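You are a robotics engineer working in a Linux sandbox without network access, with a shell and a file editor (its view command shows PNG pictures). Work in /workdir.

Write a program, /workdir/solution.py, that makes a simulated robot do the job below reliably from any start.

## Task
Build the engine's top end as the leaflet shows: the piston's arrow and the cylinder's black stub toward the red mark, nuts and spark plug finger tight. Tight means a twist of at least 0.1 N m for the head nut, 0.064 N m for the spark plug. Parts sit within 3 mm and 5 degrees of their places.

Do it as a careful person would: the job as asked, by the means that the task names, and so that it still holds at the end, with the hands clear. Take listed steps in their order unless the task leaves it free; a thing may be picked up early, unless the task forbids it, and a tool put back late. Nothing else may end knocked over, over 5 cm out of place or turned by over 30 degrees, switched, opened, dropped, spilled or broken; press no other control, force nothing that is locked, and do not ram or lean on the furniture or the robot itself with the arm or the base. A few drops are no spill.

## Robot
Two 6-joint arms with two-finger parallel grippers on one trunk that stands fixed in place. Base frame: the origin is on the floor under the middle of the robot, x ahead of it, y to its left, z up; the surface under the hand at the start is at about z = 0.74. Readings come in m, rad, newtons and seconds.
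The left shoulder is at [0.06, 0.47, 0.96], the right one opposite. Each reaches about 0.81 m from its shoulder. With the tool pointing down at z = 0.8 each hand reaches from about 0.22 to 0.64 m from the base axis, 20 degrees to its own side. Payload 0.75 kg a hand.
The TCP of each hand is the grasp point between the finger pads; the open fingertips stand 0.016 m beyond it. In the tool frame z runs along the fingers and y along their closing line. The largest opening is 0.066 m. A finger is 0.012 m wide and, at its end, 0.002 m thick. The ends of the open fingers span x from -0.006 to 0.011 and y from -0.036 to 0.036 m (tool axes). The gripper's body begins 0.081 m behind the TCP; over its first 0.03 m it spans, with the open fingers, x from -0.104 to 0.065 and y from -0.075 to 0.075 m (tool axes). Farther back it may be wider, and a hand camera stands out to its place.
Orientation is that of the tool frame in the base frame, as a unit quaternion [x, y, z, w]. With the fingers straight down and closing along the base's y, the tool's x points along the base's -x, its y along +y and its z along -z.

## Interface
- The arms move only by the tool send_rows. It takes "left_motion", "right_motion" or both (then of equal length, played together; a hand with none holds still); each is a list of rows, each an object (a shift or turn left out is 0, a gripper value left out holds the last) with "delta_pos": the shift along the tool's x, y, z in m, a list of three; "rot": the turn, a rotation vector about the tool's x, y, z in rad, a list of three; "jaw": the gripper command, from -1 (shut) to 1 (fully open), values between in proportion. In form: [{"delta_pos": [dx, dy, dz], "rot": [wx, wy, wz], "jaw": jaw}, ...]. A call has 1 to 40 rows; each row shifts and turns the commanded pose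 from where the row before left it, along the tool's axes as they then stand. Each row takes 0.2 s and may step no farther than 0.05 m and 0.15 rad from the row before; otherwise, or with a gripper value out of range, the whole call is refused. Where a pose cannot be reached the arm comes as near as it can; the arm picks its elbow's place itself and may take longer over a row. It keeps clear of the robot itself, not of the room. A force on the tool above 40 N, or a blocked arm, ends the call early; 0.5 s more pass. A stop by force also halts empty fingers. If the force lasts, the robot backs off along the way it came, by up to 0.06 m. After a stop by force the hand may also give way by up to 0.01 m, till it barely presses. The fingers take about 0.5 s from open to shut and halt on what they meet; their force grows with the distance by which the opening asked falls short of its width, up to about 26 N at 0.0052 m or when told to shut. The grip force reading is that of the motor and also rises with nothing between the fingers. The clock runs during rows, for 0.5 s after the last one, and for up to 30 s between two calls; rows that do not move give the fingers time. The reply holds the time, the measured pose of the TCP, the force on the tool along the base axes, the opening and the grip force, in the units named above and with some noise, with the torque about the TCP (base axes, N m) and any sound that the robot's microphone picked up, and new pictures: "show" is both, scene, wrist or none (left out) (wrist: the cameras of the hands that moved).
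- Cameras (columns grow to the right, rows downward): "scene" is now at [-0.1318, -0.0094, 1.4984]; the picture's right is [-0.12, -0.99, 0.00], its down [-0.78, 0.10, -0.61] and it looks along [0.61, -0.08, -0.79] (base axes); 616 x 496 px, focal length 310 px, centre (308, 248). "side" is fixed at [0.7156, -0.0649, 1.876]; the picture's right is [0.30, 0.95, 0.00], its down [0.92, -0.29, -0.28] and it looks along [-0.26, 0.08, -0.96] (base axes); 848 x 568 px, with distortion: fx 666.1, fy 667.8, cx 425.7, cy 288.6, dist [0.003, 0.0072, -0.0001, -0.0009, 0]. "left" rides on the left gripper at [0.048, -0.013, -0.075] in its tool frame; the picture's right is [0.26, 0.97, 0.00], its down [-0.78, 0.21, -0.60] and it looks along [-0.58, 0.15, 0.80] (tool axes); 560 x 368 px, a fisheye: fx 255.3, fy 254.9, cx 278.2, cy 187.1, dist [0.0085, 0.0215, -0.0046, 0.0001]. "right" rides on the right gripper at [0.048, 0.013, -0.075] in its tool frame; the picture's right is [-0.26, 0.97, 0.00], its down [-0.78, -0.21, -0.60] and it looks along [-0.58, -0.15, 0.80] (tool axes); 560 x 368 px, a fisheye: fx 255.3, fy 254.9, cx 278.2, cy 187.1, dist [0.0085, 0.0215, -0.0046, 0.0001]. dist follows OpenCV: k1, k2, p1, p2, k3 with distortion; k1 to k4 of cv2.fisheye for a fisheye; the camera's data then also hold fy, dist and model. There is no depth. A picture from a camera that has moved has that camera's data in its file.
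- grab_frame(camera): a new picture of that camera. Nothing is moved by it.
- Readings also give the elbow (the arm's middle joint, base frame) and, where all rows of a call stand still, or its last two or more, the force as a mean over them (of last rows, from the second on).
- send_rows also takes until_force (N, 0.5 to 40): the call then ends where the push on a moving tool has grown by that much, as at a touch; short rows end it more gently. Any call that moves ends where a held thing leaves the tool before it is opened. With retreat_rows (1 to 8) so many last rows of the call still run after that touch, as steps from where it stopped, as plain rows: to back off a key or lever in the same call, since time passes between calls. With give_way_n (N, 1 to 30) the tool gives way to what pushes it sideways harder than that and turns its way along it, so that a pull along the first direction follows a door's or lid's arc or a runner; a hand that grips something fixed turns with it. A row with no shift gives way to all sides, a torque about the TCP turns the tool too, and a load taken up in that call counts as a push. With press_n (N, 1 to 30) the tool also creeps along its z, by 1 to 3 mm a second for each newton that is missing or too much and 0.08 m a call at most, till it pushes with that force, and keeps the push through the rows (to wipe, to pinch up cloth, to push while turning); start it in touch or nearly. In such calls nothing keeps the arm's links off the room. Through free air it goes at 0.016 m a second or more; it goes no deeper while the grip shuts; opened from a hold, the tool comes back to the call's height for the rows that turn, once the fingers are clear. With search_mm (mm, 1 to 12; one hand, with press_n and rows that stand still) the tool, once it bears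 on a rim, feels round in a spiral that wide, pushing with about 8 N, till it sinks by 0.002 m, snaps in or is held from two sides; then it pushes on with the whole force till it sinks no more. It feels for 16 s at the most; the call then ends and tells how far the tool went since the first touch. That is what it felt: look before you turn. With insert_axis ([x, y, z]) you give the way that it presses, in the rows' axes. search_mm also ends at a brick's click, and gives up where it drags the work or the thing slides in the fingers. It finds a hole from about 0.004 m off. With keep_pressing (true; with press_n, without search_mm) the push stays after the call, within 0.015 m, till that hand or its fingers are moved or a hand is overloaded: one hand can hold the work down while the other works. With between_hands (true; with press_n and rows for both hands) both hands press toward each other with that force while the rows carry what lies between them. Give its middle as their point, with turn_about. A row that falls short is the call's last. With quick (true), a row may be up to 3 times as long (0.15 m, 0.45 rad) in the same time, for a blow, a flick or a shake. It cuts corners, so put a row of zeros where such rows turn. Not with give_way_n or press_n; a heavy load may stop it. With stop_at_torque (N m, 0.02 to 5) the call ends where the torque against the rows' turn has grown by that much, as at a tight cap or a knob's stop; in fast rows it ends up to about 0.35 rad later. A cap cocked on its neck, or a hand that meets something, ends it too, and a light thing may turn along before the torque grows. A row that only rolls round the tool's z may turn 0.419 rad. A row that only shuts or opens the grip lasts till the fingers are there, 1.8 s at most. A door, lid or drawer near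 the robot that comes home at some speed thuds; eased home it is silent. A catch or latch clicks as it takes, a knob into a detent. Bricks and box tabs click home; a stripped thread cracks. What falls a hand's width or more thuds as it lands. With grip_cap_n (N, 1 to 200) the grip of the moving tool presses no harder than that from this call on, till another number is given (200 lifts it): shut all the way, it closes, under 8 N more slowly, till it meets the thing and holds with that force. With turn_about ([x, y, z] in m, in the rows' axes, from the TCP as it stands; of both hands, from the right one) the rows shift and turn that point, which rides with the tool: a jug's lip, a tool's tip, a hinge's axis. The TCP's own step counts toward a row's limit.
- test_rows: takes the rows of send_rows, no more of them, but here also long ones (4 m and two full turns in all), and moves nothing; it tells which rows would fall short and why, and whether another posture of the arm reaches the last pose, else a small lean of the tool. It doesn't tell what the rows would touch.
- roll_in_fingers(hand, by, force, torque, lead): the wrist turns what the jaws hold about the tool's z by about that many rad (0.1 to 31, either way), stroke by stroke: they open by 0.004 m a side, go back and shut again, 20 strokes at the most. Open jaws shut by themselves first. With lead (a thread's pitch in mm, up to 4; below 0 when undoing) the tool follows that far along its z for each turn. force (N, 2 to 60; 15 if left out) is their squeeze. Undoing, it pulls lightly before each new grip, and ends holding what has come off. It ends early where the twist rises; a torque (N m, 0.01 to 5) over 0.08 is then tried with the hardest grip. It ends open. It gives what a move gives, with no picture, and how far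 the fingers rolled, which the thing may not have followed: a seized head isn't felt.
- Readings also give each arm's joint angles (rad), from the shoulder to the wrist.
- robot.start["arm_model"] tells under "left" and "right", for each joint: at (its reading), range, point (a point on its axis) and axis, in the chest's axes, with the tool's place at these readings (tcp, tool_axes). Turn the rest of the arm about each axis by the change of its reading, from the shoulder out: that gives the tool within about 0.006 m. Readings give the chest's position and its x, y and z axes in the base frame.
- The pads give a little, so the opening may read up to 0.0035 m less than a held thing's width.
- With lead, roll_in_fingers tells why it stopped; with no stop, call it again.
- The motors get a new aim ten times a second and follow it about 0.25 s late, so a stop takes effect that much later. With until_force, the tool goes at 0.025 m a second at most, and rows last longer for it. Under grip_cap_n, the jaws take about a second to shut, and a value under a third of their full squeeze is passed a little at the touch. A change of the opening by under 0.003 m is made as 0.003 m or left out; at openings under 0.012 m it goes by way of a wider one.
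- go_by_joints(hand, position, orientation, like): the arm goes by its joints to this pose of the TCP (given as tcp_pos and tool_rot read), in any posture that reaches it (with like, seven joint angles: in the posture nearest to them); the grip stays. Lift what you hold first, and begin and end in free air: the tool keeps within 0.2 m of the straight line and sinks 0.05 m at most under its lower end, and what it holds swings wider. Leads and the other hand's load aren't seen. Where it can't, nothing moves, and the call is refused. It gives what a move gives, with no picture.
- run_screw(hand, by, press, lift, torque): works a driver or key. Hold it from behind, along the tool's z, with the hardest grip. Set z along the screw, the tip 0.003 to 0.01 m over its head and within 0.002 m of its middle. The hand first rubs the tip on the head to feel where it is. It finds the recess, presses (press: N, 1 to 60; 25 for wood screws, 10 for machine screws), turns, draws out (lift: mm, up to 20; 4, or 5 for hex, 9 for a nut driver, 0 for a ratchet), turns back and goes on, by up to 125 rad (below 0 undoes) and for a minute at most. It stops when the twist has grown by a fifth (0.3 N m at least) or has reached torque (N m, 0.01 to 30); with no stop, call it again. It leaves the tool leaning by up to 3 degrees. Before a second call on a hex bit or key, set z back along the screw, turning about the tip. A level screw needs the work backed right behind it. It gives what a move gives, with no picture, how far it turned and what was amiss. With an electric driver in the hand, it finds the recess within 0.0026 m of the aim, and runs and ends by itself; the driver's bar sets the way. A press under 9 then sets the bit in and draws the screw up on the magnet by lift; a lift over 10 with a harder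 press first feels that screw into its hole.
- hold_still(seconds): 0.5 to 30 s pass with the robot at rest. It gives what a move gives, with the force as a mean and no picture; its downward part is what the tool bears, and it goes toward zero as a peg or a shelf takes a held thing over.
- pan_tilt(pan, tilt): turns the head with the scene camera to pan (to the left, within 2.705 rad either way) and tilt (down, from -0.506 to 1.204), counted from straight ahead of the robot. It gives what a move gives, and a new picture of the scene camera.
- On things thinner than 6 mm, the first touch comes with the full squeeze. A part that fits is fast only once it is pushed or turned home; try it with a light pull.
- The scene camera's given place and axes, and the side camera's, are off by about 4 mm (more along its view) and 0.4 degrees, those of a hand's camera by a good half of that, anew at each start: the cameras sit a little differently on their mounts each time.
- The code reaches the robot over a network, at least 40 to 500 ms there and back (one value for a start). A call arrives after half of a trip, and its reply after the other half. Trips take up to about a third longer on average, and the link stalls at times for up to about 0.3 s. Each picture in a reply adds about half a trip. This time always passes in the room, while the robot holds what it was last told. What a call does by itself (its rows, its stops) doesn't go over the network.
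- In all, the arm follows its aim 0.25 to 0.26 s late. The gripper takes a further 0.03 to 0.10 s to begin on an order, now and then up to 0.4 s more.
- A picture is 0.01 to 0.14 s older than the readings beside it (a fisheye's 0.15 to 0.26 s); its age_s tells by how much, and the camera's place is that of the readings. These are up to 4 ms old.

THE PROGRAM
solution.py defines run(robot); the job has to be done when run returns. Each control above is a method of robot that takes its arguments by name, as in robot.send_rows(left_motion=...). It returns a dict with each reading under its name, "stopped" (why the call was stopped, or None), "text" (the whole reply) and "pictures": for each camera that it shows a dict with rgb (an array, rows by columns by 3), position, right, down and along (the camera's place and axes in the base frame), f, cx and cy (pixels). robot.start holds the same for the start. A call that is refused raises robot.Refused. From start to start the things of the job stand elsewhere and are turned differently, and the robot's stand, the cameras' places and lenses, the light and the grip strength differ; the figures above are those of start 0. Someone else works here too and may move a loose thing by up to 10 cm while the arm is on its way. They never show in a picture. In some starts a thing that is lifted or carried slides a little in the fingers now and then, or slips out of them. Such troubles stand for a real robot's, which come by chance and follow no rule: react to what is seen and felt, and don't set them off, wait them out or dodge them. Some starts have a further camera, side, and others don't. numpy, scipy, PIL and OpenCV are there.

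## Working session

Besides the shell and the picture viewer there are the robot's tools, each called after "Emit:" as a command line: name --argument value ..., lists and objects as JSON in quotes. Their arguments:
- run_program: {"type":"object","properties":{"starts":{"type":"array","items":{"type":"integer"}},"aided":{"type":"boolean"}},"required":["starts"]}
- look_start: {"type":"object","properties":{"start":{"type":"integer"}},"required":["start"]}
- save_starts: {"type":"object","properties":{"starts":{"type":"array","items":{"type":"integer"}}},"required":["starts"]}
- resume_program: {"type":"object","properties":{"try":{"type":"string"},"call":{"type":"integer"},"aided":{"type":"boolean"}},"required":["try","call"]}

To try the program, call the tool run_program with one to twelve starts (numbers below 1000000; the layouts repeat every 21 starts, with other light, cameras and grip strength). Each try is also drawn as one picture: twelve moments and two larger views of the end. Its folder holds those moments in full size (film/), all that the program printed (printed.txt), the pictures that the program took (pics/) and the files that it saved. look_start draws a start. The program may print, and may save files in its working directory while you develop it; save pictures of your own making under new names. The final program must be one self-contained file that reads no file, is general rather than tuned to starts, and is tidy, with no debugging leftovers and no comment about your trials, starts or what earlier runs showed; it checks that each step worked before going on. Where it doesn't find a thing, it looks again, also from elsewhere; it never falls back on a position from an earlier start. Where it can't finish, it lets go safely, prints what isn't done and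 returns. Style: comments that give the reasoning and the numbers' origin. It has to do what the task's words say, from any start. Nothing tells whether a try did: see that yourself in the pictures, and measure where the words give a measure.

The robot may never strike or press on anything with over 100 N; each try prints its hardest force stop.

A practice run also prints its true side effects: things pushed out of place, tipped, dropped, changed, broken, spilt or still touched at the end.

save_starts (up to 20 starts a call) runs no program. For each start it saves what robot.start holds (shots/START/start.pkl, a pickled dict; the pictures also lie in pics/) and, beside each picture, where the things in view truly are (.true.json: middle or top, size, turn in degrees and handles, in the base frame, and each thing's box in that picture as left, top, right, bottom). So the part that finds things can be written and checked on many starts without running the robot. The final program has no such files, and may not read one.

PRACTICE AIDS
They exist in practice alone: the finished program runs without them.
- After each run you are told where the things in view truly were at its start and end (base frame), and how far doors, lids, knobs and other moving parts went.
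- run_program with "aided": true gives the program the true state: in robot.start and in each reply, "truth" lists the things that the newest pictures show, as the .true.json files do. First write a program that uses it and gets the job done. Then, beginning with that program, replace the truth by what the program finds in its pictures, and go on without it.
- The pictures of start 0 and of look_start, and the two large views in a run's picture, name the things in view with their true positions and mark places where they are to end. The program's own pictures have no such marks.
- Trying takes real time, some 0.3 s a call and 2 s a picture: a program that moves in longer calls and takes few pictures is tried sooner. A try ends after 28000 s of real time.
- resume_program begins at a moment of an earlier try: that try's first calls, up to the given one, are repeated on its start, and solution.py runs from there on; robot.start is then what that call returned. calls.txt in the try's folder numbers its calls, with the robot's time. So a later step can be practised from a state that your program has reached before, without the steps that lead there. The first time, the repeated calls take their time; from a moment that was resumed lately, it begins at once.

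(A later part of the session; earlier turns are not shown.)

```bash
cd /workdir; cat src/m_handle.py
```

```text
# ----------------------------------------------------------------------------------------------
# Handling: choosing a grip, taking, putting down and handing over.  A grip is named by its number
# in the part's kind, and each way of doing something has a cost, infinite if it can't be done.
# ----------------------------------------------------------------------------------------------

APPROACH = pose(-np.outer([0, 0.012, 0.028, 0.05], Z))      # a grip, and the hand's way to it
# How well a part's place in the fingers is known, in the tool's axes at the fingertips: the pads
# centre and align it, but it may shift along them and swing about their closing line.
GRIP_DOUBT = doubt(np.array([1.0, 0.4, 1.0]), np.array([1.2, 3.0, 1.2]))
RELEASE = 0.005         # the fingers open by so much to let go
PAD_GIVE = 0.8 * MM     # by so much the opening reads less than the width of what is held


def posture_costs(arm, poses, opening, obstacles, load=None, needed=1 * MM):
    """The cost of each row of tool poses (many rows, a few poses each); infinite if one of them is
    out of reach or too near to something."""
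    q = joints_for(arm.side, poses[:, 0])
    q = joints_for(arm.side, poses, q[:, None])
    costs = arm.strain(q).max(1)
    costs[np.abs(np.diff(q, axis=1)).max((1, 2), initial=0) > 0.9] = np.inf
    opening = np.broadcast_to(opening, len(poses))
    for k in range(poses.shape[1]):
        ok = np.flatnonzero(np.isfinite(costs))
        if len(ok):
            gap = clearance(arm.side, q[ok, k], opening[ok], obstacles, load, 0.008)
            costs[ok] += np.where(gap < needed, np.inf, (1 - gap / 0.008) ** 2)
    return costs


class Handler(Finder):
    def pick_costs(self, arm, thing, T, grips=slice(None), obstacles=None):
        """Of taking a thing that lies at T with each of these grips."""
        if obstacles is None:
            obstacles = self.obstacles(arm, [thing], other_arm=False)
        kind = thing.kind
        tool = T @ kind.grips[grips]
        poses = np.concatenate([tool[:, None] @ APPROACH, shifted(tool, 0.025 * Z)[:, None]], 1)
        costs = posture_costs(arm, poses, kind.openings[grips], obstacles + [(thing.shape, T)])
        ok = np.isfinite(costs)
        costs[ok] += 0.5 * posture_costs(arm, poses[ok, :1], kind.widths[grips][ok], obstacles)
        return costs + kind.costs[grips]

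    def reach_for(self, arm, thing, k):
        """Brings the open fingers round a thing, looking at it anew on the way in, and shuts them."""
        kind, grip = thing.kind, thing.kind.grips[k]
        self.jaw(arm, kind.openings[k])
        self.travel(arm, joints_for(arm.side, thing.T @ grip @ APPROACH[-1]))
        toward = (thing.T @ grip)[:3, 2]
        for back, within in ((0.04, 4 * MM), (0.016, 1 * MM)):
            self.settle(arm, thing.T @ grip @ pose(-back * Z), toward, within, tries=3)
            view, = self.shoot(arm)
            if not self.track(view, thing).good:
                raise Trouble("the %s isn't where it was" % kind.name)
        if norm(change_between(thing.T @ grip @ pose(-back * Z), arm.T)[:2]) > 2 * MM:
            self.settle(arm, thing.T @ grip @ pose(-back * Z), toward, 1 * MM, tries=3)
        self.settle(arm, thing.T @ grip, toward, 0.9 * MM, tries=3)
        off = mmdeg(change_between(thing.T @ grip, arm.T))  #D
        self.jaw(arm, 0, kind.squeeze)
        self.send({arm: [{}] * 2})
        note('grip', kind.name, arm.side, grip_name(grip), 'width', arm.opening, 'off', off, mmdeg(change_between(thing.T @ grip, arm.T)))  #D
        if not -0.0045 < arm.opening - kind.widths[k] < 0.003:
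            self.jaw(arm, kind.openings[k])
            self.slide(arm, arm.T @ APPROACH[-1], pace=3 * GENTLE)
            raise Trouble('the fingers missed the %s' % kind.name)
        # The fingers have centred and aligned it.
        pad = pose(TIP)
        off = change_between(grip @ pad, inv(thing.T) @ arm.T @ pad) * [1, 0, 1, 0, 1, 0]
        local = pad @ inv(nudged(grip @ pad, off))
        thing.set(local, doubt_at(GRIP_DOUBT, inv(pad) @ local), arm)
        arm.held, arm.width = thing, kind.widths[k]

    def take(self, arm, thing, k):
        self.reach_for(arm, thing, k)
        lifted = shifted(arm.T, 0.02 * Z)
        self.slide(arm, lifted, pace=2 * GENTLE)
        self.slide(arm, shifted(lifted, 0.012 * Z) @ pose(-0.025 * Z), pace=3 * GENTLE)

    def let_go(self, arm, T, cov, parent=None):
        """Opens the fingers on a thing that now has the pose T, and backs away from it."""
        thing, arm.held = arm.held, None
        self.relax(arm)
        self.jaw(arm, arm.width + RELEASE, thing.kind.squeeze)
        thing.set(T, cov, parent)
        self.slide(arm, arm.T @ APPROACH[-1], pace=2 * GENTLE)

    def check_hold(self, arm, views, looseness=2.0):
        """Finds the held thing in the fingers anew, since it may have slid on the way."""
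        thing = arm.held
        if arm.opening < arm.width - 0.005:
            raise Trouble('the %s has slipped out' % thing.kind.name)
        if thing.kind in (NUT, PLUG):
            # Held over its corners, a hexagon may roll onto its flats.
            flats = thing.kind.widths.min()
            if arm.width > flats and arm.opening + PAD_GIVE < (arm.width + flats) / 2:
                thing.local, arm.width = thing.local @ pose(R=rz(30 * DEG)), flats
        for times in (looseness, 20.0):
            thing.loosen(doubt_at(GRIP_DOUBT * times, inv(pose(TIP)) @ thing.local))
            if any([self.track(view, thing).good for view in views]):
                return
        raise Trouble("the %s isn't to be seen in the fingers" % thing.kind.name)

    def hand_over(self, thing, goal_costs):
        """From the left hand to the right, in the air before the engine; each holds one end."""
        left, right, kind = self.left, self.right, thing.kind
        self.check_hold(left, self.shoot(left))
        places = np.array([pose((x, y, z), rz(a * DEG)) for x in (0.3, 0.36) for y in (-0.04, 0.04)
                           for z in (0.91, 0.98) for a in (-115, -90, -65, 65, 90, 115)])
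        tools = places @ inv(thing.local)
        room = self.obstacles(left, other_arm=False)
        costs = posture_costs(left, tools[:, None], left.opening, room, carry(thing.local, kind.skin), 0.007)
        costs += 60 * (FAR - clearance('left', joints_for('left', tools), left.opening, room))
        wanted, options = cheapest(goal_costs, 200), [(np.inf, 0, 0)]
        for k in cheapest(costs, 8):
            obstacles = room + left.body(joints_for('left', tools[k]))
            total = costs[k] + goal_costs[wanted] + self.pick_costs(right, thing, places[k], wanted, obstacles)
            options.append((total.min(), k, wanted[total.argmin()]))
        cost, k, grip = min(options)
        note('hand over', cost, places[k][:3, 3], grip_name(kind.grips[grip]))  #D
        if np.isinf(cost):
            raise Trouble('no way to hand over the %s' % kind.name)
        self.travel(left, joints_for('left', tools[k]))
        self.check_hold(left, self.shoot(left))
        self.reach_for(right, thing, grip)
        left.held = None
        self.jaw(left, FULL_OPENING)
        self.slide(left, left.T @ pose(-0.06 * Z), pace=3 * GENTLE)

    def free_spots(self, thing, arms):
        """Level places on the table to put a thing down on, the best first."""
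        near_edge = self.engine.T[0, 3] - 0.22 + 0.02 + thing.shape.radius
        spots = np.array([(x, y, TABLE) for x in np.arange(near_edge, 0.62, 0.02) for y in np.arange(-0.5, 0.25, 0.02)])
        gaps = np.min([shape.distance(carry(inv(T), spots + 0.004 * Z), 0.12)
                       for shape, T in self.obstacles(self.right, [thing], other_arm=False)], axis=0)
        gaps -= thing.shape.radius
        reach = [np.linalg.norm(spots[:, :2] - SHOULDER[a.side][:2], axis=1) for a in arms]
        costs = sum((np.abs(r - 0.42) / 0.15) ** 2 for r in reach) - np.minimum(gaps, 0.05) / 0.025
        chosen = []
        for k in np.argsort(costs):
            if gaps[k] > 0.002 and all(norm(spots[k] - s) > 0.035 for s in chosen):
                chosen.append(spots[k])
        return chosen[:6]

    def relay(self, arm, thing, costs, taker, goal_costs):
        """The best grip to move a thing with, and where to, so that the hand `taker` can then take
        it as the goal asks: (cost, grip, pose)."""
        best, few, wanted = (np.inf, None, None), cheapest(costs, 100), cheapest(goal_costs, 100)
        if not len(few):
            return best
        rest = np.eye(4)
        if thing.kind is PLUG:
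            rest = pose(R=thing.T[:3, :3]) @ pose(-thing.shape.middle)
            rest = shifted(rest, -carry(rest, thing.shape.corners)[:, 2].min() * Z)
        for rank, spot in enumerate(self.free_spots(thing, (arm, taker))):
            for yaw in np.arange(0, 360, 15) * DEG:
                T = pose(spot, rz(yaw)) @ rest
                after = (self.pick_costs(taker, thing, T, wanted) + goal_costs[wanted]).min()
                if after + 0.3 * rank < best[0]:
                    total = after + 0.3 * rank + costs[few] + self.pick_costs(arm, thing, T, few)
                    best = min(best, (total.min(), few[total.argmin()], T), key=lambda b: b[0])
            if np.isfinite(best[0]) and rank >= 1:
                break
        return best

    def put(self, arm, T):
        """Sets the held thing down on the table."""
        thing = arm.held
        self.travel(arm, joints_for(arm.side, shifted(T, 0.035 * Z) @ inv(thing.local)))
        self.check_hold(arm, self.shoot(arm))
        self.settle(arm, shifted(T, 0.016 * Z) @ inv(thing.local), -Z, 2 * MM, tries=3)
        self.slide(arm, shifted(T, -0.003 * Z) @ inv(thing.local))
        note('put at', mmdeg(change_between(T, thing.T)))  #D
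        self.let_go(arm, T, doubt(np.array([3, 3, 1]), np.array([1, 1, 4])))

    def fetch(self, thing, taker, goal_costs):
        """Gets a thing into the hand `taker` with a grip that suits the goal."""
        kind, helper = thing.kind, self.other(taker)
        if np.isinf(goal_costs).all():
            raise Trouble('no grip brings the %s to its place' % kind.name)
        enough = goal_costs.min() + 3
        for _ in range(4):
            self.inspect(thing)
            costs = {a: self.pick_costs(a, thing, thing.T) for a in self.arms}
            direct = costs[taker] + goal_costs
            note('fetch', kind.name, 'direct', direct.min(), goal_costs.min(), [float(c.min()) for c in costs.values()], truth_off(self, thing))  #D
            cost = np.inf
            if kind in (BASE_GASKET, HEAD_GASKET):
                if direct.min() > 12 and np.isfinite(costs[helper].min()):
                    # A gasket can't be taken up from the bare table, so it is handed over by one end.
                    at, lean = kind.grips[:, 0, :] @ np.r_[TIP, 1], -kind.grips[:, 0, 2]
                    ends = costs[helper] + np.where((at * lean > 0) & (np.abs(at) > 0.6 * np.abs(at).max()),
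                                                    8 * (np.abs(lean) - 0.68) ** 2, 100)
                    self.park(taker)
                    self.take(helper, thing, ends.argmin())
                    return self.hand_over(thing, goal_costs)
            elif direct.min() > enough:
                cost, grip, T, arm = min((self.relay(a, thing, costs[a], taker, goal_costs) + (a,)
                                          for a in self.arms), key=lambda b: b[0])
            if np.isinf(min(cost, direct.min())):
                raise Trouble('no grip on the %s' % kind.name)
            if direct.min() < cost + 1:
                self.park(helper)
                return self.take(taker, thing, direct.argmin())
            note('relay', arm.side, cost, grip_name(kind.grips[grip]), T[:3, 3], heading(T[:3, 0]) / DEG)  #D
            self.park(self.other(arm))
            self.take(arm, thing, grip)
            self.put(arm, T)
            enough = cost + 3
        raise Trouble('the %s never lies right' % kind.name)
```

```bash
cd /workdir; cat src/p_job.py; cat dev/main.py dev/harness.py
```

```text
# ----------------------------------------------------------------------------------------------
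# Assembling.  Seats and targets are poses of a part in the engine's frame.
# ----------------------------------------------------------------------------------------------

PISTON_RADIUS = 17.7 * MM
# Where a part catches on a rim, it is tried so far to each side (mm) of where it seems to belong.
SEARCH = [(0, 0), (0, 0), (0, 0.9), (0, -0.9), (0.9, 0), (-0.9, 0)]
HEADINGS = -np.arange(0, 360, 10) * DEG     # clockwise, as the threads run
PITCH = 1.25 * MM
SWING_ROOM = 0.009      # the fingers stand so much wider than the flats while they swing back


class Assembler(Handler):
    def goal_costs(self, arm, thing, seats, way_in, grips=slice(None)):
        """For each seat and grip: the cost of bringing a part there along the vector `way_in`, and
        of letting go of it."""
        kind = thing.kind
        tools = self.engine.T @ seats[:, None] @ (kind.grips[grips] if thing.parent is not arm
                                                  else inv(thing.local)[None])
        tools, back = tools.reshape(-1, 1, 4, 4), -self.engine.T[:3, :3] @ way_in
        widths = np.tile(kind.widths[grips] if thing.parent is not arm else [arm.width], len(seats))
        obstacles = self.obstacles(arm, [thing], other_arm=False)
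        # The gaps come out too small beside edges, so a grip that is already made gets some grace.
        needed = -2.5 * MM if thing.parent is arm else 0.5 * MM
        costs = posture_costs(arm, shifted(tools, np.outer([1, 0.6, 0.3, 0], back)), widths, obstacles, needed=needed)
        costs += 0.5 * posture_costs(arm, tools @ APPROACH, widths + RELEASE, obstacles, needed=needed - 2 * MM)
        return costs.reshape(len(seats), -1)

    def bring(self, arm, thing, seats, way_in, sights, then=()):
        """Fetches a part and holds it before the best of its seats, which it returns.  The other
        hand's camera is set to watch the points `sights` of the engine."""
        if arm.held is not thing:
            self.fetch(thing, arm, self.goal_costs(arm, thing, seats, way_in).min(0) + thing.kind.costs)
        self.check_hold(arm, self.shoot(arm))
        costs = self.goal_costs(arm, thing, seats, way_in)[:, 0]
        note('bring', thing.kind.name, costs.min())  #D
        if np.isinf(costs.min()):
            raise Trouble("the %s can't reach its place as it is held" % thing.kind.name)
        seat = seats[costs.argmin()]
        goal = joints_for(arm.side, self.engine.T @ shifted(seat, -way_in) @ inv(thing.local))
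        if self.gaps(arm, goal[None])[0] < 0.015:
            self.park(self.other(arm))
        self.travel(arm, goal)
        tool = self.holding_at(arm, seat)
        way = [shifted(tool, -share * self.engine.T[:3, :3] @ way_in) for share in (0.6, 0)]
        self.watch(arm, sights, way + [tool @ APPROACH[-1]] + [self.holding_at(arm, seat @ T) for T in then])
        self.check_hold(arm, self.look_at_work(arm))
        return seat

    def watch(self, arm, sights, poses):
        """Sets the other hand to look at these points of the engine, out of the way of the poses
        that the working hand is to go through."""
        helper = self.other(arm)
        busy = [body for q in joints_for(arm.side, np.array(poses), arm.true_q) for body in arm.body(q)]
        cost, q = self.vantage(helper, carry(self.engine.T, sights), 0.15, 25 * DEG, avoid=busy)
        if np.isinf(cost):
            return self.park(helper)        # the working hand's own camera will do
        if helper.opening < 0.04:
            self.park(helper)
            self.jaw(helper, FULL_OPENING)
        self.travel(helper, q)

    def look_at_work(self, arm):
        views = self.shoot(arm, self.other(arm))
        for view in views:
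            self.track(view, self.engine, 0.38)
        self.track(views[1], arm, 0.55)
        return views

    def holding_at(self, arm, target):
        """The tool's pose that puts the held part at a target."""
        return self.engine.T @ target @ inv(arm.held.local)

    def short_of(self, thing, target):
        """The shift that would still take a part to a target."""
        return target[:3, 3] - (inv(self.engine.T) @ thing.T)[:3, 3]

    def align(self, arm, target, toward, point=np.zeros(3)):
        """Holds the part at a target in free air, once the pictures agree that it is there."""
        thing = arm.held
        for _ in range(4):
            self.settle(arm, self.holding_at(arm, target), self.engine.T[:3, :3] @ toward,
                        point=carry(thing.local, point), tries=4)
            self.check_hold(arm, self.look_at_work(arm), 0.15)
            miss = carry(target, point) - carry(inv(self.engine.T) @ thing.T, point)
            note('align', mmdeg(change_between(self.engine.T @ target, thing.T)), 'sd', mmdeg(np.sqrt(np.diag(self.belief.doubt_between(self.engine, thing)))), truth_off(self, thing))  #D
            if norm(miss - 0.6 * toward * (miss @ toward)) < 0.8 * MM:
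                return

    def enter(self, arm, entry, toward, depth, point=np.zeros(3)):
        """Takes the held part past the pose `entry`, where it meets its guides, and `depth` in."""
        thing, side = arm.held, np.cross(Y if toward[2] else Z, toward)
        for a, b in SEARCH:
            target = shifted(entry, (a * side + b * np.cross(toward, side)) * MM)
            self.align(arm, shifted(target, -0.004 * toward), toward, point)
            self.slide(arm, self.holding_at(arm, shifted(target, depth * toward)))
            short = self.short_of(thing, shifted(target, depth * toward)) @ toward
            if short < 0.45 * depth:
                # The readings alone can't tell entering from sliding in the fingers.
                self.check_hold(arm, self.look_at_work(arm), 1.0)
                short = self.short_of(thing, shifted(target, depth * toward)) @ toward
            note('enter', thing.kind.name, (a, b), 'short', short / MM, mmdeg(change_between(self.engine.T @ entry, thing.T)), truth_off(self, thing))  #D
            if short < 0.45 * depth:
                return
            self.slide(arm, shifted(arm.T, self.engine.T[:3, :3] @ toward * -0.008))
        raise Trouble("the %s doesn't go in" % thing.kind.name)

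    def advance(self, arm, target, toward, forces=(0, 0, 3, 6)):
        """Takes the held part on along its guides, pressing harder if it sticks; returns by how
        much it falls short of the target."""
        thing, ahead = arm.held, self.engine.T[:3, :3] @ toward
        for force in forces:
            while True:
                before = self.short_of(thing, target) @ toward
                step = min(before, 0.02)
                self.slide(arm, self.holding_at(arm, shifted(target, (step - before) * toward)), force * ahead)
                short = self.short_of(thing, target) @ toward
                note('advance F', force, mmdeg(change_between(self.engine.T @ target, thing.T)))  #D
                if short < 1.2 * MM:
                    return short
                if before - short < 0.4 * step:
                    break
        return short

    def stack(self, thing, seat_mm, entry_mm, drop_mm):
        """Puts a part on from above: it meets its guides at the height `entry_mm`, and is let go
        `drop_mm` over its seat."""
        arm, rise = self.right, (STUD_TOP + 12 - seat_mm - drop_mm) * MM
        sights = np.array([(*stud, z) for stud in STUDS for z in (entry_mm - 10, entry_mm)]) * MM
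        low = self.bring(arm, thing, pose((seat_mm + drop_mm) * MM * Z) @ thing.kind.turns, -rise * Z, sights)
        seat = shifted(low, -drop_mm * MM * Z)
        self.settle(arm, self.holding_at(arm, shifted(low, rise * Z)), -Z, 2 * MM, tries=3)
        self.enter(arm, shifted(seat, (entry_mm - seat_mm) * MM * Z), -Z, 0.008)
        short = self.advance(arm, low, -Z)
        self.check_hold(arm, self.look_at_work(arm))  #D
        note('sunk', short, mmdeg(change_between(self.engine.T @ seat, thing.T)), truth_off(self, thing))  #D
        self.let_go(arm, seat, doubt(np.array([1, 1, 3]), np.array([4, 4, 2])), self.engine)
        for view in self.look_at_work(arm):
            self.track(view, thing)
        note('placed', mmdeg(change_between(seat, thing.local)), truth_off(self, thing))  #D

    def fit_pin(self, pin, piston):
        """From the robot's side: as far as the fingers can follow it, then on with their tips."""
        arm = self.left
        toward = Y * np.sign(self.engine.T[0, 1])
        home = pose(EYE * MM * Z, rz(np.pi / 2))
        sights = np.array([(x, -PISTON_RADIUS / MM * toward[1], EYE + z) for x in (-5, 5) for z in (-5, 5)]) * MM
        low = self.bring(arm, pin, shifted(home, -0.0175 * toward) @ PIN.turns, 0.032 * toward, sights - 0.003 * toward)
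        for view in self.look_at_work(arm):
            self.track(view, piston)
        hole = carry(inv(self.engine.T) @ piston.T, PIN_HOLE * MM * Z - PISTON_RADIUS * toward)
        note('hole', hole / MM, mmdeg(change_between(pose((0, 0, (EYE - PIN_HOLE) * MM)), piston.local)))  #D
        entry = pose(hole - 0.016 * toward, low[:3, :3])
        self.enter(arm, entry, toward, 0.007, 0.016 * toward @ low[:3, :3])
        short = self.advance(arm, low, toward)
        self.check_hold(arm, self.look_at_work(arm))
        note('pin in', short, mmdeg(change_between(self.engine.T @ low, pin.T)), truth_off(self, pin), truth_off(self, piston))  #D
        self.let_go(arm, inv(self.engine.T) @ pin.T, doubt(1.5, 3), self.engine)
        for view in self.look_at_work(arm):
            self.track(view, pin)
        note('pin let go', mmdeg(change_between(low, pin.local)), truth_off(self, pin))  #D
        self.push_pin(arm, pin, toward)

    def push_pin(self, arm, pin, toward):
        """Pushes with a corner of the shut fingers, which follows the pin into the piston's hole."""
        ahead = self.engine.T[:3, :3] @ toward
        end = pin.T[:3, 3] - 0.016 * ahead
        last = carry(self.engine.T, EYE * MM * Z - 0.016 * toward)
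        R = np.array([swing(X, ahead) @ rx(roll * DEG) @ ry(-pitch * DEG) @ rz(flip) @ DOWN
                      for roll in range(-90, 91, 15) for pitch in (40, 50, 60) for flip in (0, np.pi)])
        corners = np.insert(FINGER[:2], 1, 0, axis=1) * MM
        corner = corners[np.argmax(corners @ (ahead @ R).T, axis=0)]
        tools = pose(-np.einsum('nij,nj->ni', R, corner), R)
        poses = np.stack([shifted(tools, p) for p in (end - 0.025 * ahead, end, last - 0.005 * ahead)], 1)
        costs = posture_costs(arm, poses, 0.0, self.obstacles(arm, [pin]))
        k = np.argmin(costs + 0.5 * np.linalg.norm(joints_for(arm.side, poses[:, 0]) - arm.true_q, axis=1))
        if np.isinf(costs[k]):
            raise Trouble("the fingers can't get at the pin")
        self.jaw(arm, 0)
        self.travel(arm, joints_for(arm.side, poses[k, 0]))
        for back in (0.015, 0.005):
            self.settle(arm, shifted(tools[k], end - back * ahead), ahead, point=corner[k])
            for view in self.look_at_work(arm):
                self.track(view, pin)
            end = pin.T[:3, 3] - 0.016 * ahead
        for force in (0, 3, 6, 10):
            self.slide(arm, shifted(tools[k], last), force * ahead)
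            short = (last - carry(arm.T, corner[k])) @ ahead
            self.look_at_work(arm)  #D
            note('push', force, (last - carry(arm.T, corner[k])) / MM, truth_off(self, pin))  #D
            if short < 0.8 * MM:
                break
        self.slide(arm, shifted(tools[k], last - 0.03 * ahead), pace=2 * GENTLE)
        pin.set(pose(EYE * MM * Z, rz(np.pi / 2)), doubt(1, 1), self.engine)
        self.look_at_work(arm)  #D
        note('pushed', truth_off(self, pin))  #D

    # -- Threads ---------------------------------------------------------------------------------

    def stroke_costs(self, arm, thing, places, grips, widths):
        """For strokes of a sixth and of a third of a turn, each first heading and each grip: the
        cost of turning a part at these places.

        The hand can't stand upright so far from its shoulder, so it leans and swings round the
        thread's axis.
        """
        tools = np.stack([self.engine.T @ T @ pose(R=rz(HEADINGS))[:, None] @ grips for T in places], 2)
        costs = posture_costs(arm, tools.reshape(-1, len(places), 4, 4), np.tile(widths + SWING_ROOM, len(HEADINGS)),
                              self.obstacles(arm, [thing], other_arm=False), needed=-1 * MM)
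        costs = costs.reshape(len(HEADINGS), -1)
        q = joints_for(arm.side, tools[:, :, 0])
        costs[np.abs(np.roll(q, -1, 0) - q).max(2) > 0.6] = np.inf
        return np.array([np.max([np.roll(costs, -k, 0) for k in range(steps + 1)], axis=0) + extra
                         for steps, extra in ((6, 1.5), (12, 0.0))])

    def swing_rows(self, arm, tools, pace):
        path = [arm.meant]
        for T in tools:
            path.append(joints_for(arm.side, T, path[-1]))
        return arm.rows_along(path[1:], pace)

    def start_thread(self, arm, thing, top):
        """Sets a part on its thread and gives it a first turn; a light pull shows if it has taken."""
        kind = thing.kind
        if arm.held is not thing:
            costs = self.stroke_costs(arm, thing, [top], kind.grips, kind.widths).min((0, 1))
            self.fetch(thing, arm, costs + kind.costs)
        self.check_hold(arm, self.shoot(arm))
        costs = self.stroke_costs(arm, thing, [top], inv(thing.local)[None], np.array([arm.width]))
        long, k, _ = np.unravel_index(costs.argmin(), costs.shape)
        note('first stroke', costs.min(), long, HEADINGS[k] / DEG)  #D
        entry, turns = top @ pose(R=rz(HEADINGS[k])), pose(R=rz(np.linspace(0, -60 * (1 + long), 13) * DEG))
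        sights = top[:3, 3] + np.outer([-0.003, 0.003, 0.012], Z) + 0.012 * Y
        self.bring(arm, thing, entry[None], -0.025 * Z, sights, turns[::4])
        self.settle(arm, self.holding_at(arm, shifted(entry, 0.015 * Z)), -Z, 2 * MM, tries=3)
        for a, b in SEARCH:
            target = shifted(entry, np.array([a, b, 0]) * MM)
            self.align(arm, shifted(target, 0.004 * Z), -Z)
            low = shifted(target, -0.005 * Z)
            self.slide(arm, self.holding_at(arm, low))
            self.check_hold(arm, self.look_at_work(arm))
            note('set on', mmdeg(change_between(self.engine.T @ entry, thing.T)), truth_off(self, thing))  #D
            if self.short_of(thing, entry)[2] < 0.5 * MM:
                self.slide(arm, shifted(arm.T, 0.006 * Z))
                continue
            self.send({arm: self.swing_rows(arm, [self.holding_at(arm, low @ T) for T in turns[1:]], 0.5) + [{}]})
            note('turned', mmdeg(change_between(self.engine.T @ entry, thing.T)), arm.opening)  #D
            self.slide(arm, self.holding_at(arm, shifted(entry, 0.004 * Z) @ turns[-1]))
            self.check_hold(arm, self.look_at_work(arm))
            note('pulled', mmdeg(change_between(self.engine.T @ entry, thing.T)), truth_off(self, thing), arm.opening)  #D
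            seen = inv(self.engine.T) @ thing.T
            if seen[2, 3] < top[2, 3] + 0.5 * MM:
                return self.let_go(arm, pose(np.r_[top[:2, 3], seen[2, 3]], rz(heading(seen[:3, 0]))),
                                   doubt(np.array([0.4, 0.4, 1]), np.array([1, 1, 3])), self.engine)
            self.slide(arm, shifted(arm.T, 0.004 * Z))
            self.send({arm: self.swing_rows(arm, [self.holding_at(arm, shifted(entry, 0.009 * Z) @ T)
                                                  for T in turns[::-1]], 0.5)})
        raise Trouble("the %s's thread doesn't take" % kind.name)

    def run_down(self, arm, thing, seat, height):
        """Turns a part down its thread, stroke by stroke, holding it by its flats at this height."""
        kind, width = thing.kind, thing.kind.widths.min()
        options = np.array([g[0] for g in grips([(0, 0, height)], [0], PITCHES, 2, 0)])
        costs = self.stroke_costs(arm, thing, [pose(thing.local[:3, 3]), seat], options, np.full(len(options), width))
        long, k, g = np.unravel_index(costs.argmin(), costs.shape)
        note('strokes', costs.min(), long, HEADINGS[k] / DEG, grip_name(options[g]))  #D
        if np.isinf(costs.min()):
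            raise Trouble('no room to turn the %s' % kind.name)
        first, last = HEADINGS[k], HEADINGS[k] - (1 + long) * 60 * DEG

        def tool(angle, down=0.0):
            return self.engine.T @ pose(np.r_[seat[:2, 3], thing.local[2, 3] - down], rz(angle)) @ options[g]

        def arc(a, b):
            return np.linspace(a, b, int(abs(a - b) / (8 * DEG)) + 2)[1:]

        start = first + 12 * DEG - (first + 12 * DEG - heading(thing.local[:3, 0])) % (60 * DEG)
        poses = [tool(a) for a in np.linspace(first, last, 5)]
        self.jaw(arm, width + SWING_ROOM)
        if self.gaps(arm, joints_for(arm.side, np.array(poses) @ APPROACH[-1])).min() < 0.015:
            self.park(self.other(arm))
        self.travel(arm, joints_for(arm.side, tool(start) @ APPROACH[-1]))
        self.watch(arm, thing.local[:3, 3] + np.outer([0, 0.006, 0.012], Z) + 0.012 * Y, poses)
        self.settle(arm, tool(start) @ APPROACH[1], tool(start)[:3, 2], 1 * MM)
        for view in self.look_at_work(arm):
            self.track(view, thing)
        self.settle(arm, tool(start), tool(start)[:3, 2], 1 * MM, tries=3)
        shut, ajar = {'jaw': -1.0}, {'jaw': jaw_value(width + SWING_ROOM)}
        for stroke in range(45):
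            off = change_between(tool(start), arm.T)  #D
            left = thing.local[2, 3] - seat[2, 3]
            taus = []
            rows = [shut]
            stops = arc(start, last) if left < 1.3 * MM else [last]
            at = start
            for stop in stops:
                self.send({arm: rows + self.swing_rows(arm, [tool(a, 0.5 * MM) for a in arc(at, stop)], 0.9)}, grip_cap_n=200)
                rows, at = [], stop
                taus.append('%.1f/%.2f' % (arm.opening / MM, arm.torque @ arm.T[:3, 2]))
            end = change_between(tool(last), arm.T)  #D
            thing.local = pose(thing.local[:3, 3] - (start - last) / (2 * np.pi) * PITCH * Z, rz(last))
            thing.local[2, 3] = max(thing.local[2, 3], seat[2, 3] - 0.5 * MM)
            thing.loosen(doubt(np.array([0.02, 0.02, 0.2]), np.array([0.1, 0.1, 5])))
            start = first
            back = [tool(a) for a in arc(last, first)]
            self.send({arm: [ajar] + self.swing_rows(arm, back[:-1], 1.0) + self.swing_rows(arm, back[-1:], 0.4) + [{}]})
            arm.lead += 0.5 * (arm.meant - arm.true_q)
            if stroke % 3 == 0 or left < 1.3 * MM:
                for view in self.look_at_work(arm):
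                    self.track(view, thing)
            note('stroke', stroke, 'off', mmdeg(off), ' '.join(taus), 'end', mmdeg(end), 'z', thing.local[2, 3] / MM, 'yaw %.0f' % (wrap(heading(thing.local[:3, 0]) - first, 60 * DEG) / DEG), truth_off(self, thing)[:28])  #D
            if norm(change_between(tool(first), arm.T)[:3]) > 2 * MM:
                self.slide(arm, tool(first))
            thing.extra = getattr(thing, 'extra', 0) + (left < 1.3 * MM)
            if thing.extra > 5:
                break
        self.slide(arm, arm.T @ APPROACH[-1], pace=2 * GENTLE)

    def screw(self, thing, at, top_mm, seat_mm, height_mm):
        if thing.parent is not self.engine:
            self.start_thread(self.right, thing, pose(np.r_[at, top_mm] * MM))
        self.run_down(self.right, thing, pose(np.r_[at, seat_mm] * MM), height_mm)


class Job(Assembler):
    head_camera = None
RESUME=None
def setup(robot):
    job=Job(robot)
    for arm in job.arms: job.park(arm)
    job.find_engine(job.overview()); note('engine',job.engine.T[:3,3],heading(job.engine.T[:3,0])/DEG)
    E=job.engine.T[:3,3]
    job.room.append((Shape().prism(box(300,900),0,300,edges='').done(),pose((E[0]+0.37,0.35,TABLE),ry(0.25))))
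    job.room.append((Shape().prism(box(2000,100),0,1500,edges='').done(),pose((0.5,-0.70,0))))
    for arm in job.arms:
        job.calibrate(arm); job.park(arm); note('cal',arm.side,arm.error[:6]/DEG,arm.error[6:12]*1e3,job.engine.T[:3,3])
    from_truth(job,robot.start['truth']); job.track(job.overview(),job.engine); from_truth(job,DEV['truth']['last'])
    cells=np.array([(x,y,TABLE+0.015) for x in np.arange(E[0]-0.21,E[0]+0.27,0.02) for y in np.arange(-0.6,0.48,0.02)]); w=np.ones(len(cells))
    for n,view in enumerate(job.sweep(cells,w)):
        job.track(view,job.engine); from_truth(job,DEV['truth']['last']); note('SWEEP',view.pic['name'],w.mean(),(w>0.5).mean())
        if (w>0.5).mean()<0.04 or n>12: break
    for arm in job.arms: job.park(arm)
    return job
def steps(job):
    part=lambda k:[t for t in job.things if t.kind is k][0]
    def nut(i):
        free=[t for t in job.things if t.kind is NUT and t.parent is not job.engine]
        job.screw(min(free,key=lambda t:abs(norm(t.middle-SHOULDER['right'])-0.45)+(t.T[2,2]<0.8)),STUDS[i],STUD_TOP,162.6,13)
    return dict(
      gasket=lambda:job.stack(part(BASE_GASKET),DECK,STUD_TOP,8),
      piston=lambda:job.stack(part(PISTON),EYE-PIN_HOLE,EYE+8.6,4.5),
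      pin=lambda:job.fit_pin(part(PIN),part(PISTON)),
      cylinder=lambda:job.stack(part(CYLINDER),DECK+SHEET,STUD_TOP,-1),
      copper=lambda:job.stack(part(HEAD_GASKET),DECK+SHEET+54,STUD_TOP,8),
      head=lambda:job.stack(part(HEAD),DECK+2*SHEET+54,STUD_TOP,-1),
      nut0=lambda:nut(0),nut1=lambda:nut(1),nut2=lambda:nut(2),nut3=lambda:nut(3),
      plug=lambda:job.screw(part(PLUG),(0,0),169.1,158.9,23))
def main(robot):
    if RESUME: job=restore(robot,*RESUME)
    else: job=setup(robot); snapshot(job,'setup')
    for name in TODO:
        note('=====',name)
        for again in range(2):
            try: steps(job)[name](); break
            except Trouble as e:
                note('TROUBLE',e)
                if again or "where it was" not in str(e): raise
                for a in job.arms: job.park(a)
                job.overview(); job.things=[t for t in job.things if t.kind is None or t.parent is not None]; from_truth(job,DEV['truth']['last'],True)
        snapshot(job,name)

# ---------------- dev harness ----------------
import pickle, time, traceback, base64, zlib
np.set_printoptions(linewidth=200,suppress=True,precision=3)
DEV=dict(lines=[],fits=[],calls=0,t=0,truth={},sends=[],cpu=0)
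def note(*a):
    DEV['lines'].append('%4d %4.0f '%(DEV['calls'],DEV['t'])+' '.join(('%.4g'%x if isinstance(x,float) else str(x)) for x in a))
def mmdeg(c): return '['+' '.join('%.1f'%x for x in np.r_[c[:3]*1e3,c[3:]/DEG])+']'
def grip_name(G):
    z=G[:3,2]; y=G[:3,1]; x=np.cross(y,Z)
    return 'at%s az%.0f p%.0f'%(np.round(carry(G,TIP)*1e3),heading(x)/DEG,np.arctan2(z@x,-z[2])/DEG)
NAMES={'base gasket':'green base gasket','head gasket':'copper head gasket','piston':'piston','pin':'wrist pin','cylinder':'finned cylinder','head':'cylinder head','nut':'head nut','plug':'spark plug'}
def truth_off(job,thing):
    c=[t for t in DEV['truth'].get('last',[]) if t['name']==NAMES[thing.kind.name]]
    if not c: return ''
    m=thing.middle if thing.kind is not CYLINDER else carry(thing.T,[0,0,0.027])
    t=min(c,key=lambda t:norm(t['centre']-m))
    return 'TRUE %s yaw %s tilt %s est-true %s'%(np.round(carry(inv(job.engine.T),t['centre'])*1e3),t['yaw'],t['tilt'],np.round((m-t['centre'])*1e3,1))
class Spy:
    def __init__(s,r): s._r=r; s.start=r.start; s.Refused=r.Refused
    def __getattr__(s,n):
        f=getattr(s._r,n)
        def g(**k):
            r=f(**k); DEV['calls']+=1; DEV['t']=r.get('t',DEV['t'])
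            if r.get('truth'): DEV['truth']['last']=r['truth']
            for c,p in r.get('pictures',{}).items(): p['name']='%03d_%s'%(DEV['calls'],c)
            if r.get('stopped'): note('STOPPED',r['stopped'])
            for l in r['text'].split('\n'):
                if l and not l.startswith(('t:','left_','right_','chest','head pan','left joints','right joints','truth','taken')) and not r.get('pictures'): note('TEXT',l[:200])
            DEV['reply']={a:b for a,b in r.items() if a not in('pictures','text')}
            return r
        return g
_vi=View.__init__
def _init(s,p): _vi(s,p); s.pic=p
View.__init__=_init
def _label(f): return f.kind.name if getattr(f,'kind',None) else 'hand '+f.side if isinstance(f,Arm) else 'engine' if f.shape is ENGINE else 'board'
def _shape_key(sh):
    for k,v in globals().items():
        if v is sh: return k
        if isinstance(v,Kind) and v.shape is sh: return k+'.shape'
    return None
PICS={}
_track=Rig.track
def track(s,view,frame,*a,**k):
    prior=inv(view.camera.T)@frame.T
    f=_track(s,view,frame,*a,**k); own=frame is view.camera.parent
    name=view.pic.get('name','000')
    if name not in PICS: PICS[name]={**view.pic,'rgb':cv2.imencode('.png',view.rgb)[1]}
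    hands={id(a.shape):'hand_shape(%.1f)'%(a.opening/MM) for a in s.arms}
    key=lambda sh: hands.get(id(sh)) or _shape_key(sh)
    DEV['fits'].append(dict(pic=name,what=_label(frame),shape=key(frame.shape),T=f.T,prior=prior,cov=f.cov,score=f.score,count=f.count,good=f.good,surprise=f.surprise,cam=view.camera.T,covers=[(key(sh),T) for sh,T in view.covers],truth=DEV['truth'].get('last'),held=isinstance(getattr(frame,'parent',None),Arm)))
    if not own or not f.good: note('  fit',name,_label(frame),'%.2f n%d s%.1f'%(f.score,f.count,f.surprise),'' if f.good else 'BAD',mmdeg(change_between(prior,f.T)))
    return f
Rig.track=track
_send=Rig.send
def send(s,rows,**k):
    q0={a.side:a.q for a in rows}
    try: return _send(s,rows,**k)
    finally:
        for a in rows: DEV['sends'].append(dict(call=DEV['calls'],side=a.side,q0=q0[a.side],q=a.q,aim=a.aim,lead=a.lead.copy(),meant=a.meant-a.bias,rows=len(rows[a]),T=a.T,reply=DEV.get('reply')))
Rig.send=send
_settle=Rig.settle
def settle(s,arm,goal,toward,within=0.6*MM,point=TIP,tries=6):
    n=DEV['calls']; r=_settle(s,arm,goal,toward,within,point,tries)
    if within<=1*MM: note('  settle',arm.side,DEV['calls']-n,'calls',r,mmdeg(np.r_[carry(arm.T,point)-carry(goal,point),turn_of(arm.T[:3,:3]@goal[:3,:3].T)]))
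    return r
Rig.settle=settle
def from_truth(job,truth,loose=False):
    kinds={NAMES[k.name]:k for k in (BASE_GASKET,HEAD_GASKET,PISTON,PIN,CYLINDER,HEAD,NUT,PLUG)}
    for t in truth:
        c=np.array(t['centre']); yaw=t['yaw']*DEG; k=kinds.get(t['name'])
        if 'board' in t['name']:
            sh=PIN_BOARD if 'piston' in t['name'] else PLUG_BOARD
            if not any(x.shape is sh for x in job.things): job.things.append(Thing(job.belief,sh,pose((c[0],c[1],TABLE),rz(yaw)),flat_doubt(1,1)))
        if k is None or c[2]>0.81 or any(x.kind is k and (k is not NUT or norm(x.middle-c)<0.012) for x in job.things): continue
        if k is PIN: T=pose(c,rz(yaw+np.pi/2)); cov=doubt(1.5,2)
        elif t['tilt']>60: T=pose(c,rz(yaw)@ry(np.pi/2))@pose(-k.shape.middle); cov=doubt(2,30)
        else: T=pose(c,rz(yaw+(k is NUT)*np.pi/6))@pose(-k.shape.middle*[0,0,1]); cov=doubt(1.5,np.array([1,1,0])*t['tilt']*0.6+1)
        job.things.append(Thing(job.belief,k.shape,T,cov,k))
import io
def _named():
    g=globals(); d={}
    for k,v in g.items():
        if isinstance(v,(Shape,Kind,type)): d[k]=v
        if isinstance(v,Kind): d[k+'.shape']=v.shape
    return d
def snapshot(job,name):
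    ids={id(v):k for k,v in _named().items()}; ids[id(job.robot)]='ROBOT'; ids.update({id(a.lens):'LENS'+a.side for a in job.arms})
    f=io.BytesIO(); p=pickle.Pickler(f); p.persistent_id=lambda o: ids.get(id(o)); p.dump(job)
    open('snap_%s_%d.b64'%(name,DEV['calls']),'w').write(base64.b64encode(zlib.compress(f.getvalue())).decode()); note('SNAP',name)
def restore(robot,text,calls):
    d={**_named(),'ROBOT':robot,'LENSleft':None,'LENSright':None}; u=pickle.Unpickler(io.BytesIO(zlib.decompress(base64.b64decode(text)))); u.persistent_load=d.get
    DEV['calls']=calls; DEV['truth']['last']=robot.start.get('truth',[]); job=u.load()
    pics=robot.send_rows(left_motion=[{}],right_motion=[{}],show='wrist')['pictures']
    for a in job.arms: a.lens=View(pics[a.side]); a.lens.blank(a.lens.covered([(hand_shape(66),inv(a.camera.local))],0.004))
    return job
def dump():
    open('notes.txt','w').write('\n'.join(DEV['lines'])+'\n')
    pickle.dump(dict(fits=DEV['fits'],sends=DEV['sends'],pics=PICS,extra=DEV.get('extra')),open('dev.pkl','wb'))
def run(robot):
    t0=time.process_time()
    try: main(Spy(robot))
    except Exception:
        import sys; e=sys.exc_info(); tb="EXC %r at "%e[1]+" < ".join("%s:%d"%(f.name,f.lineno) for f in traceback.extract_tb(e[2])[::-1][:6]); note(tb); print(tb)
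    finally:
        note('END cpu',time.process_time()-t0); print(DEV['lines'][-1]); dump()
```

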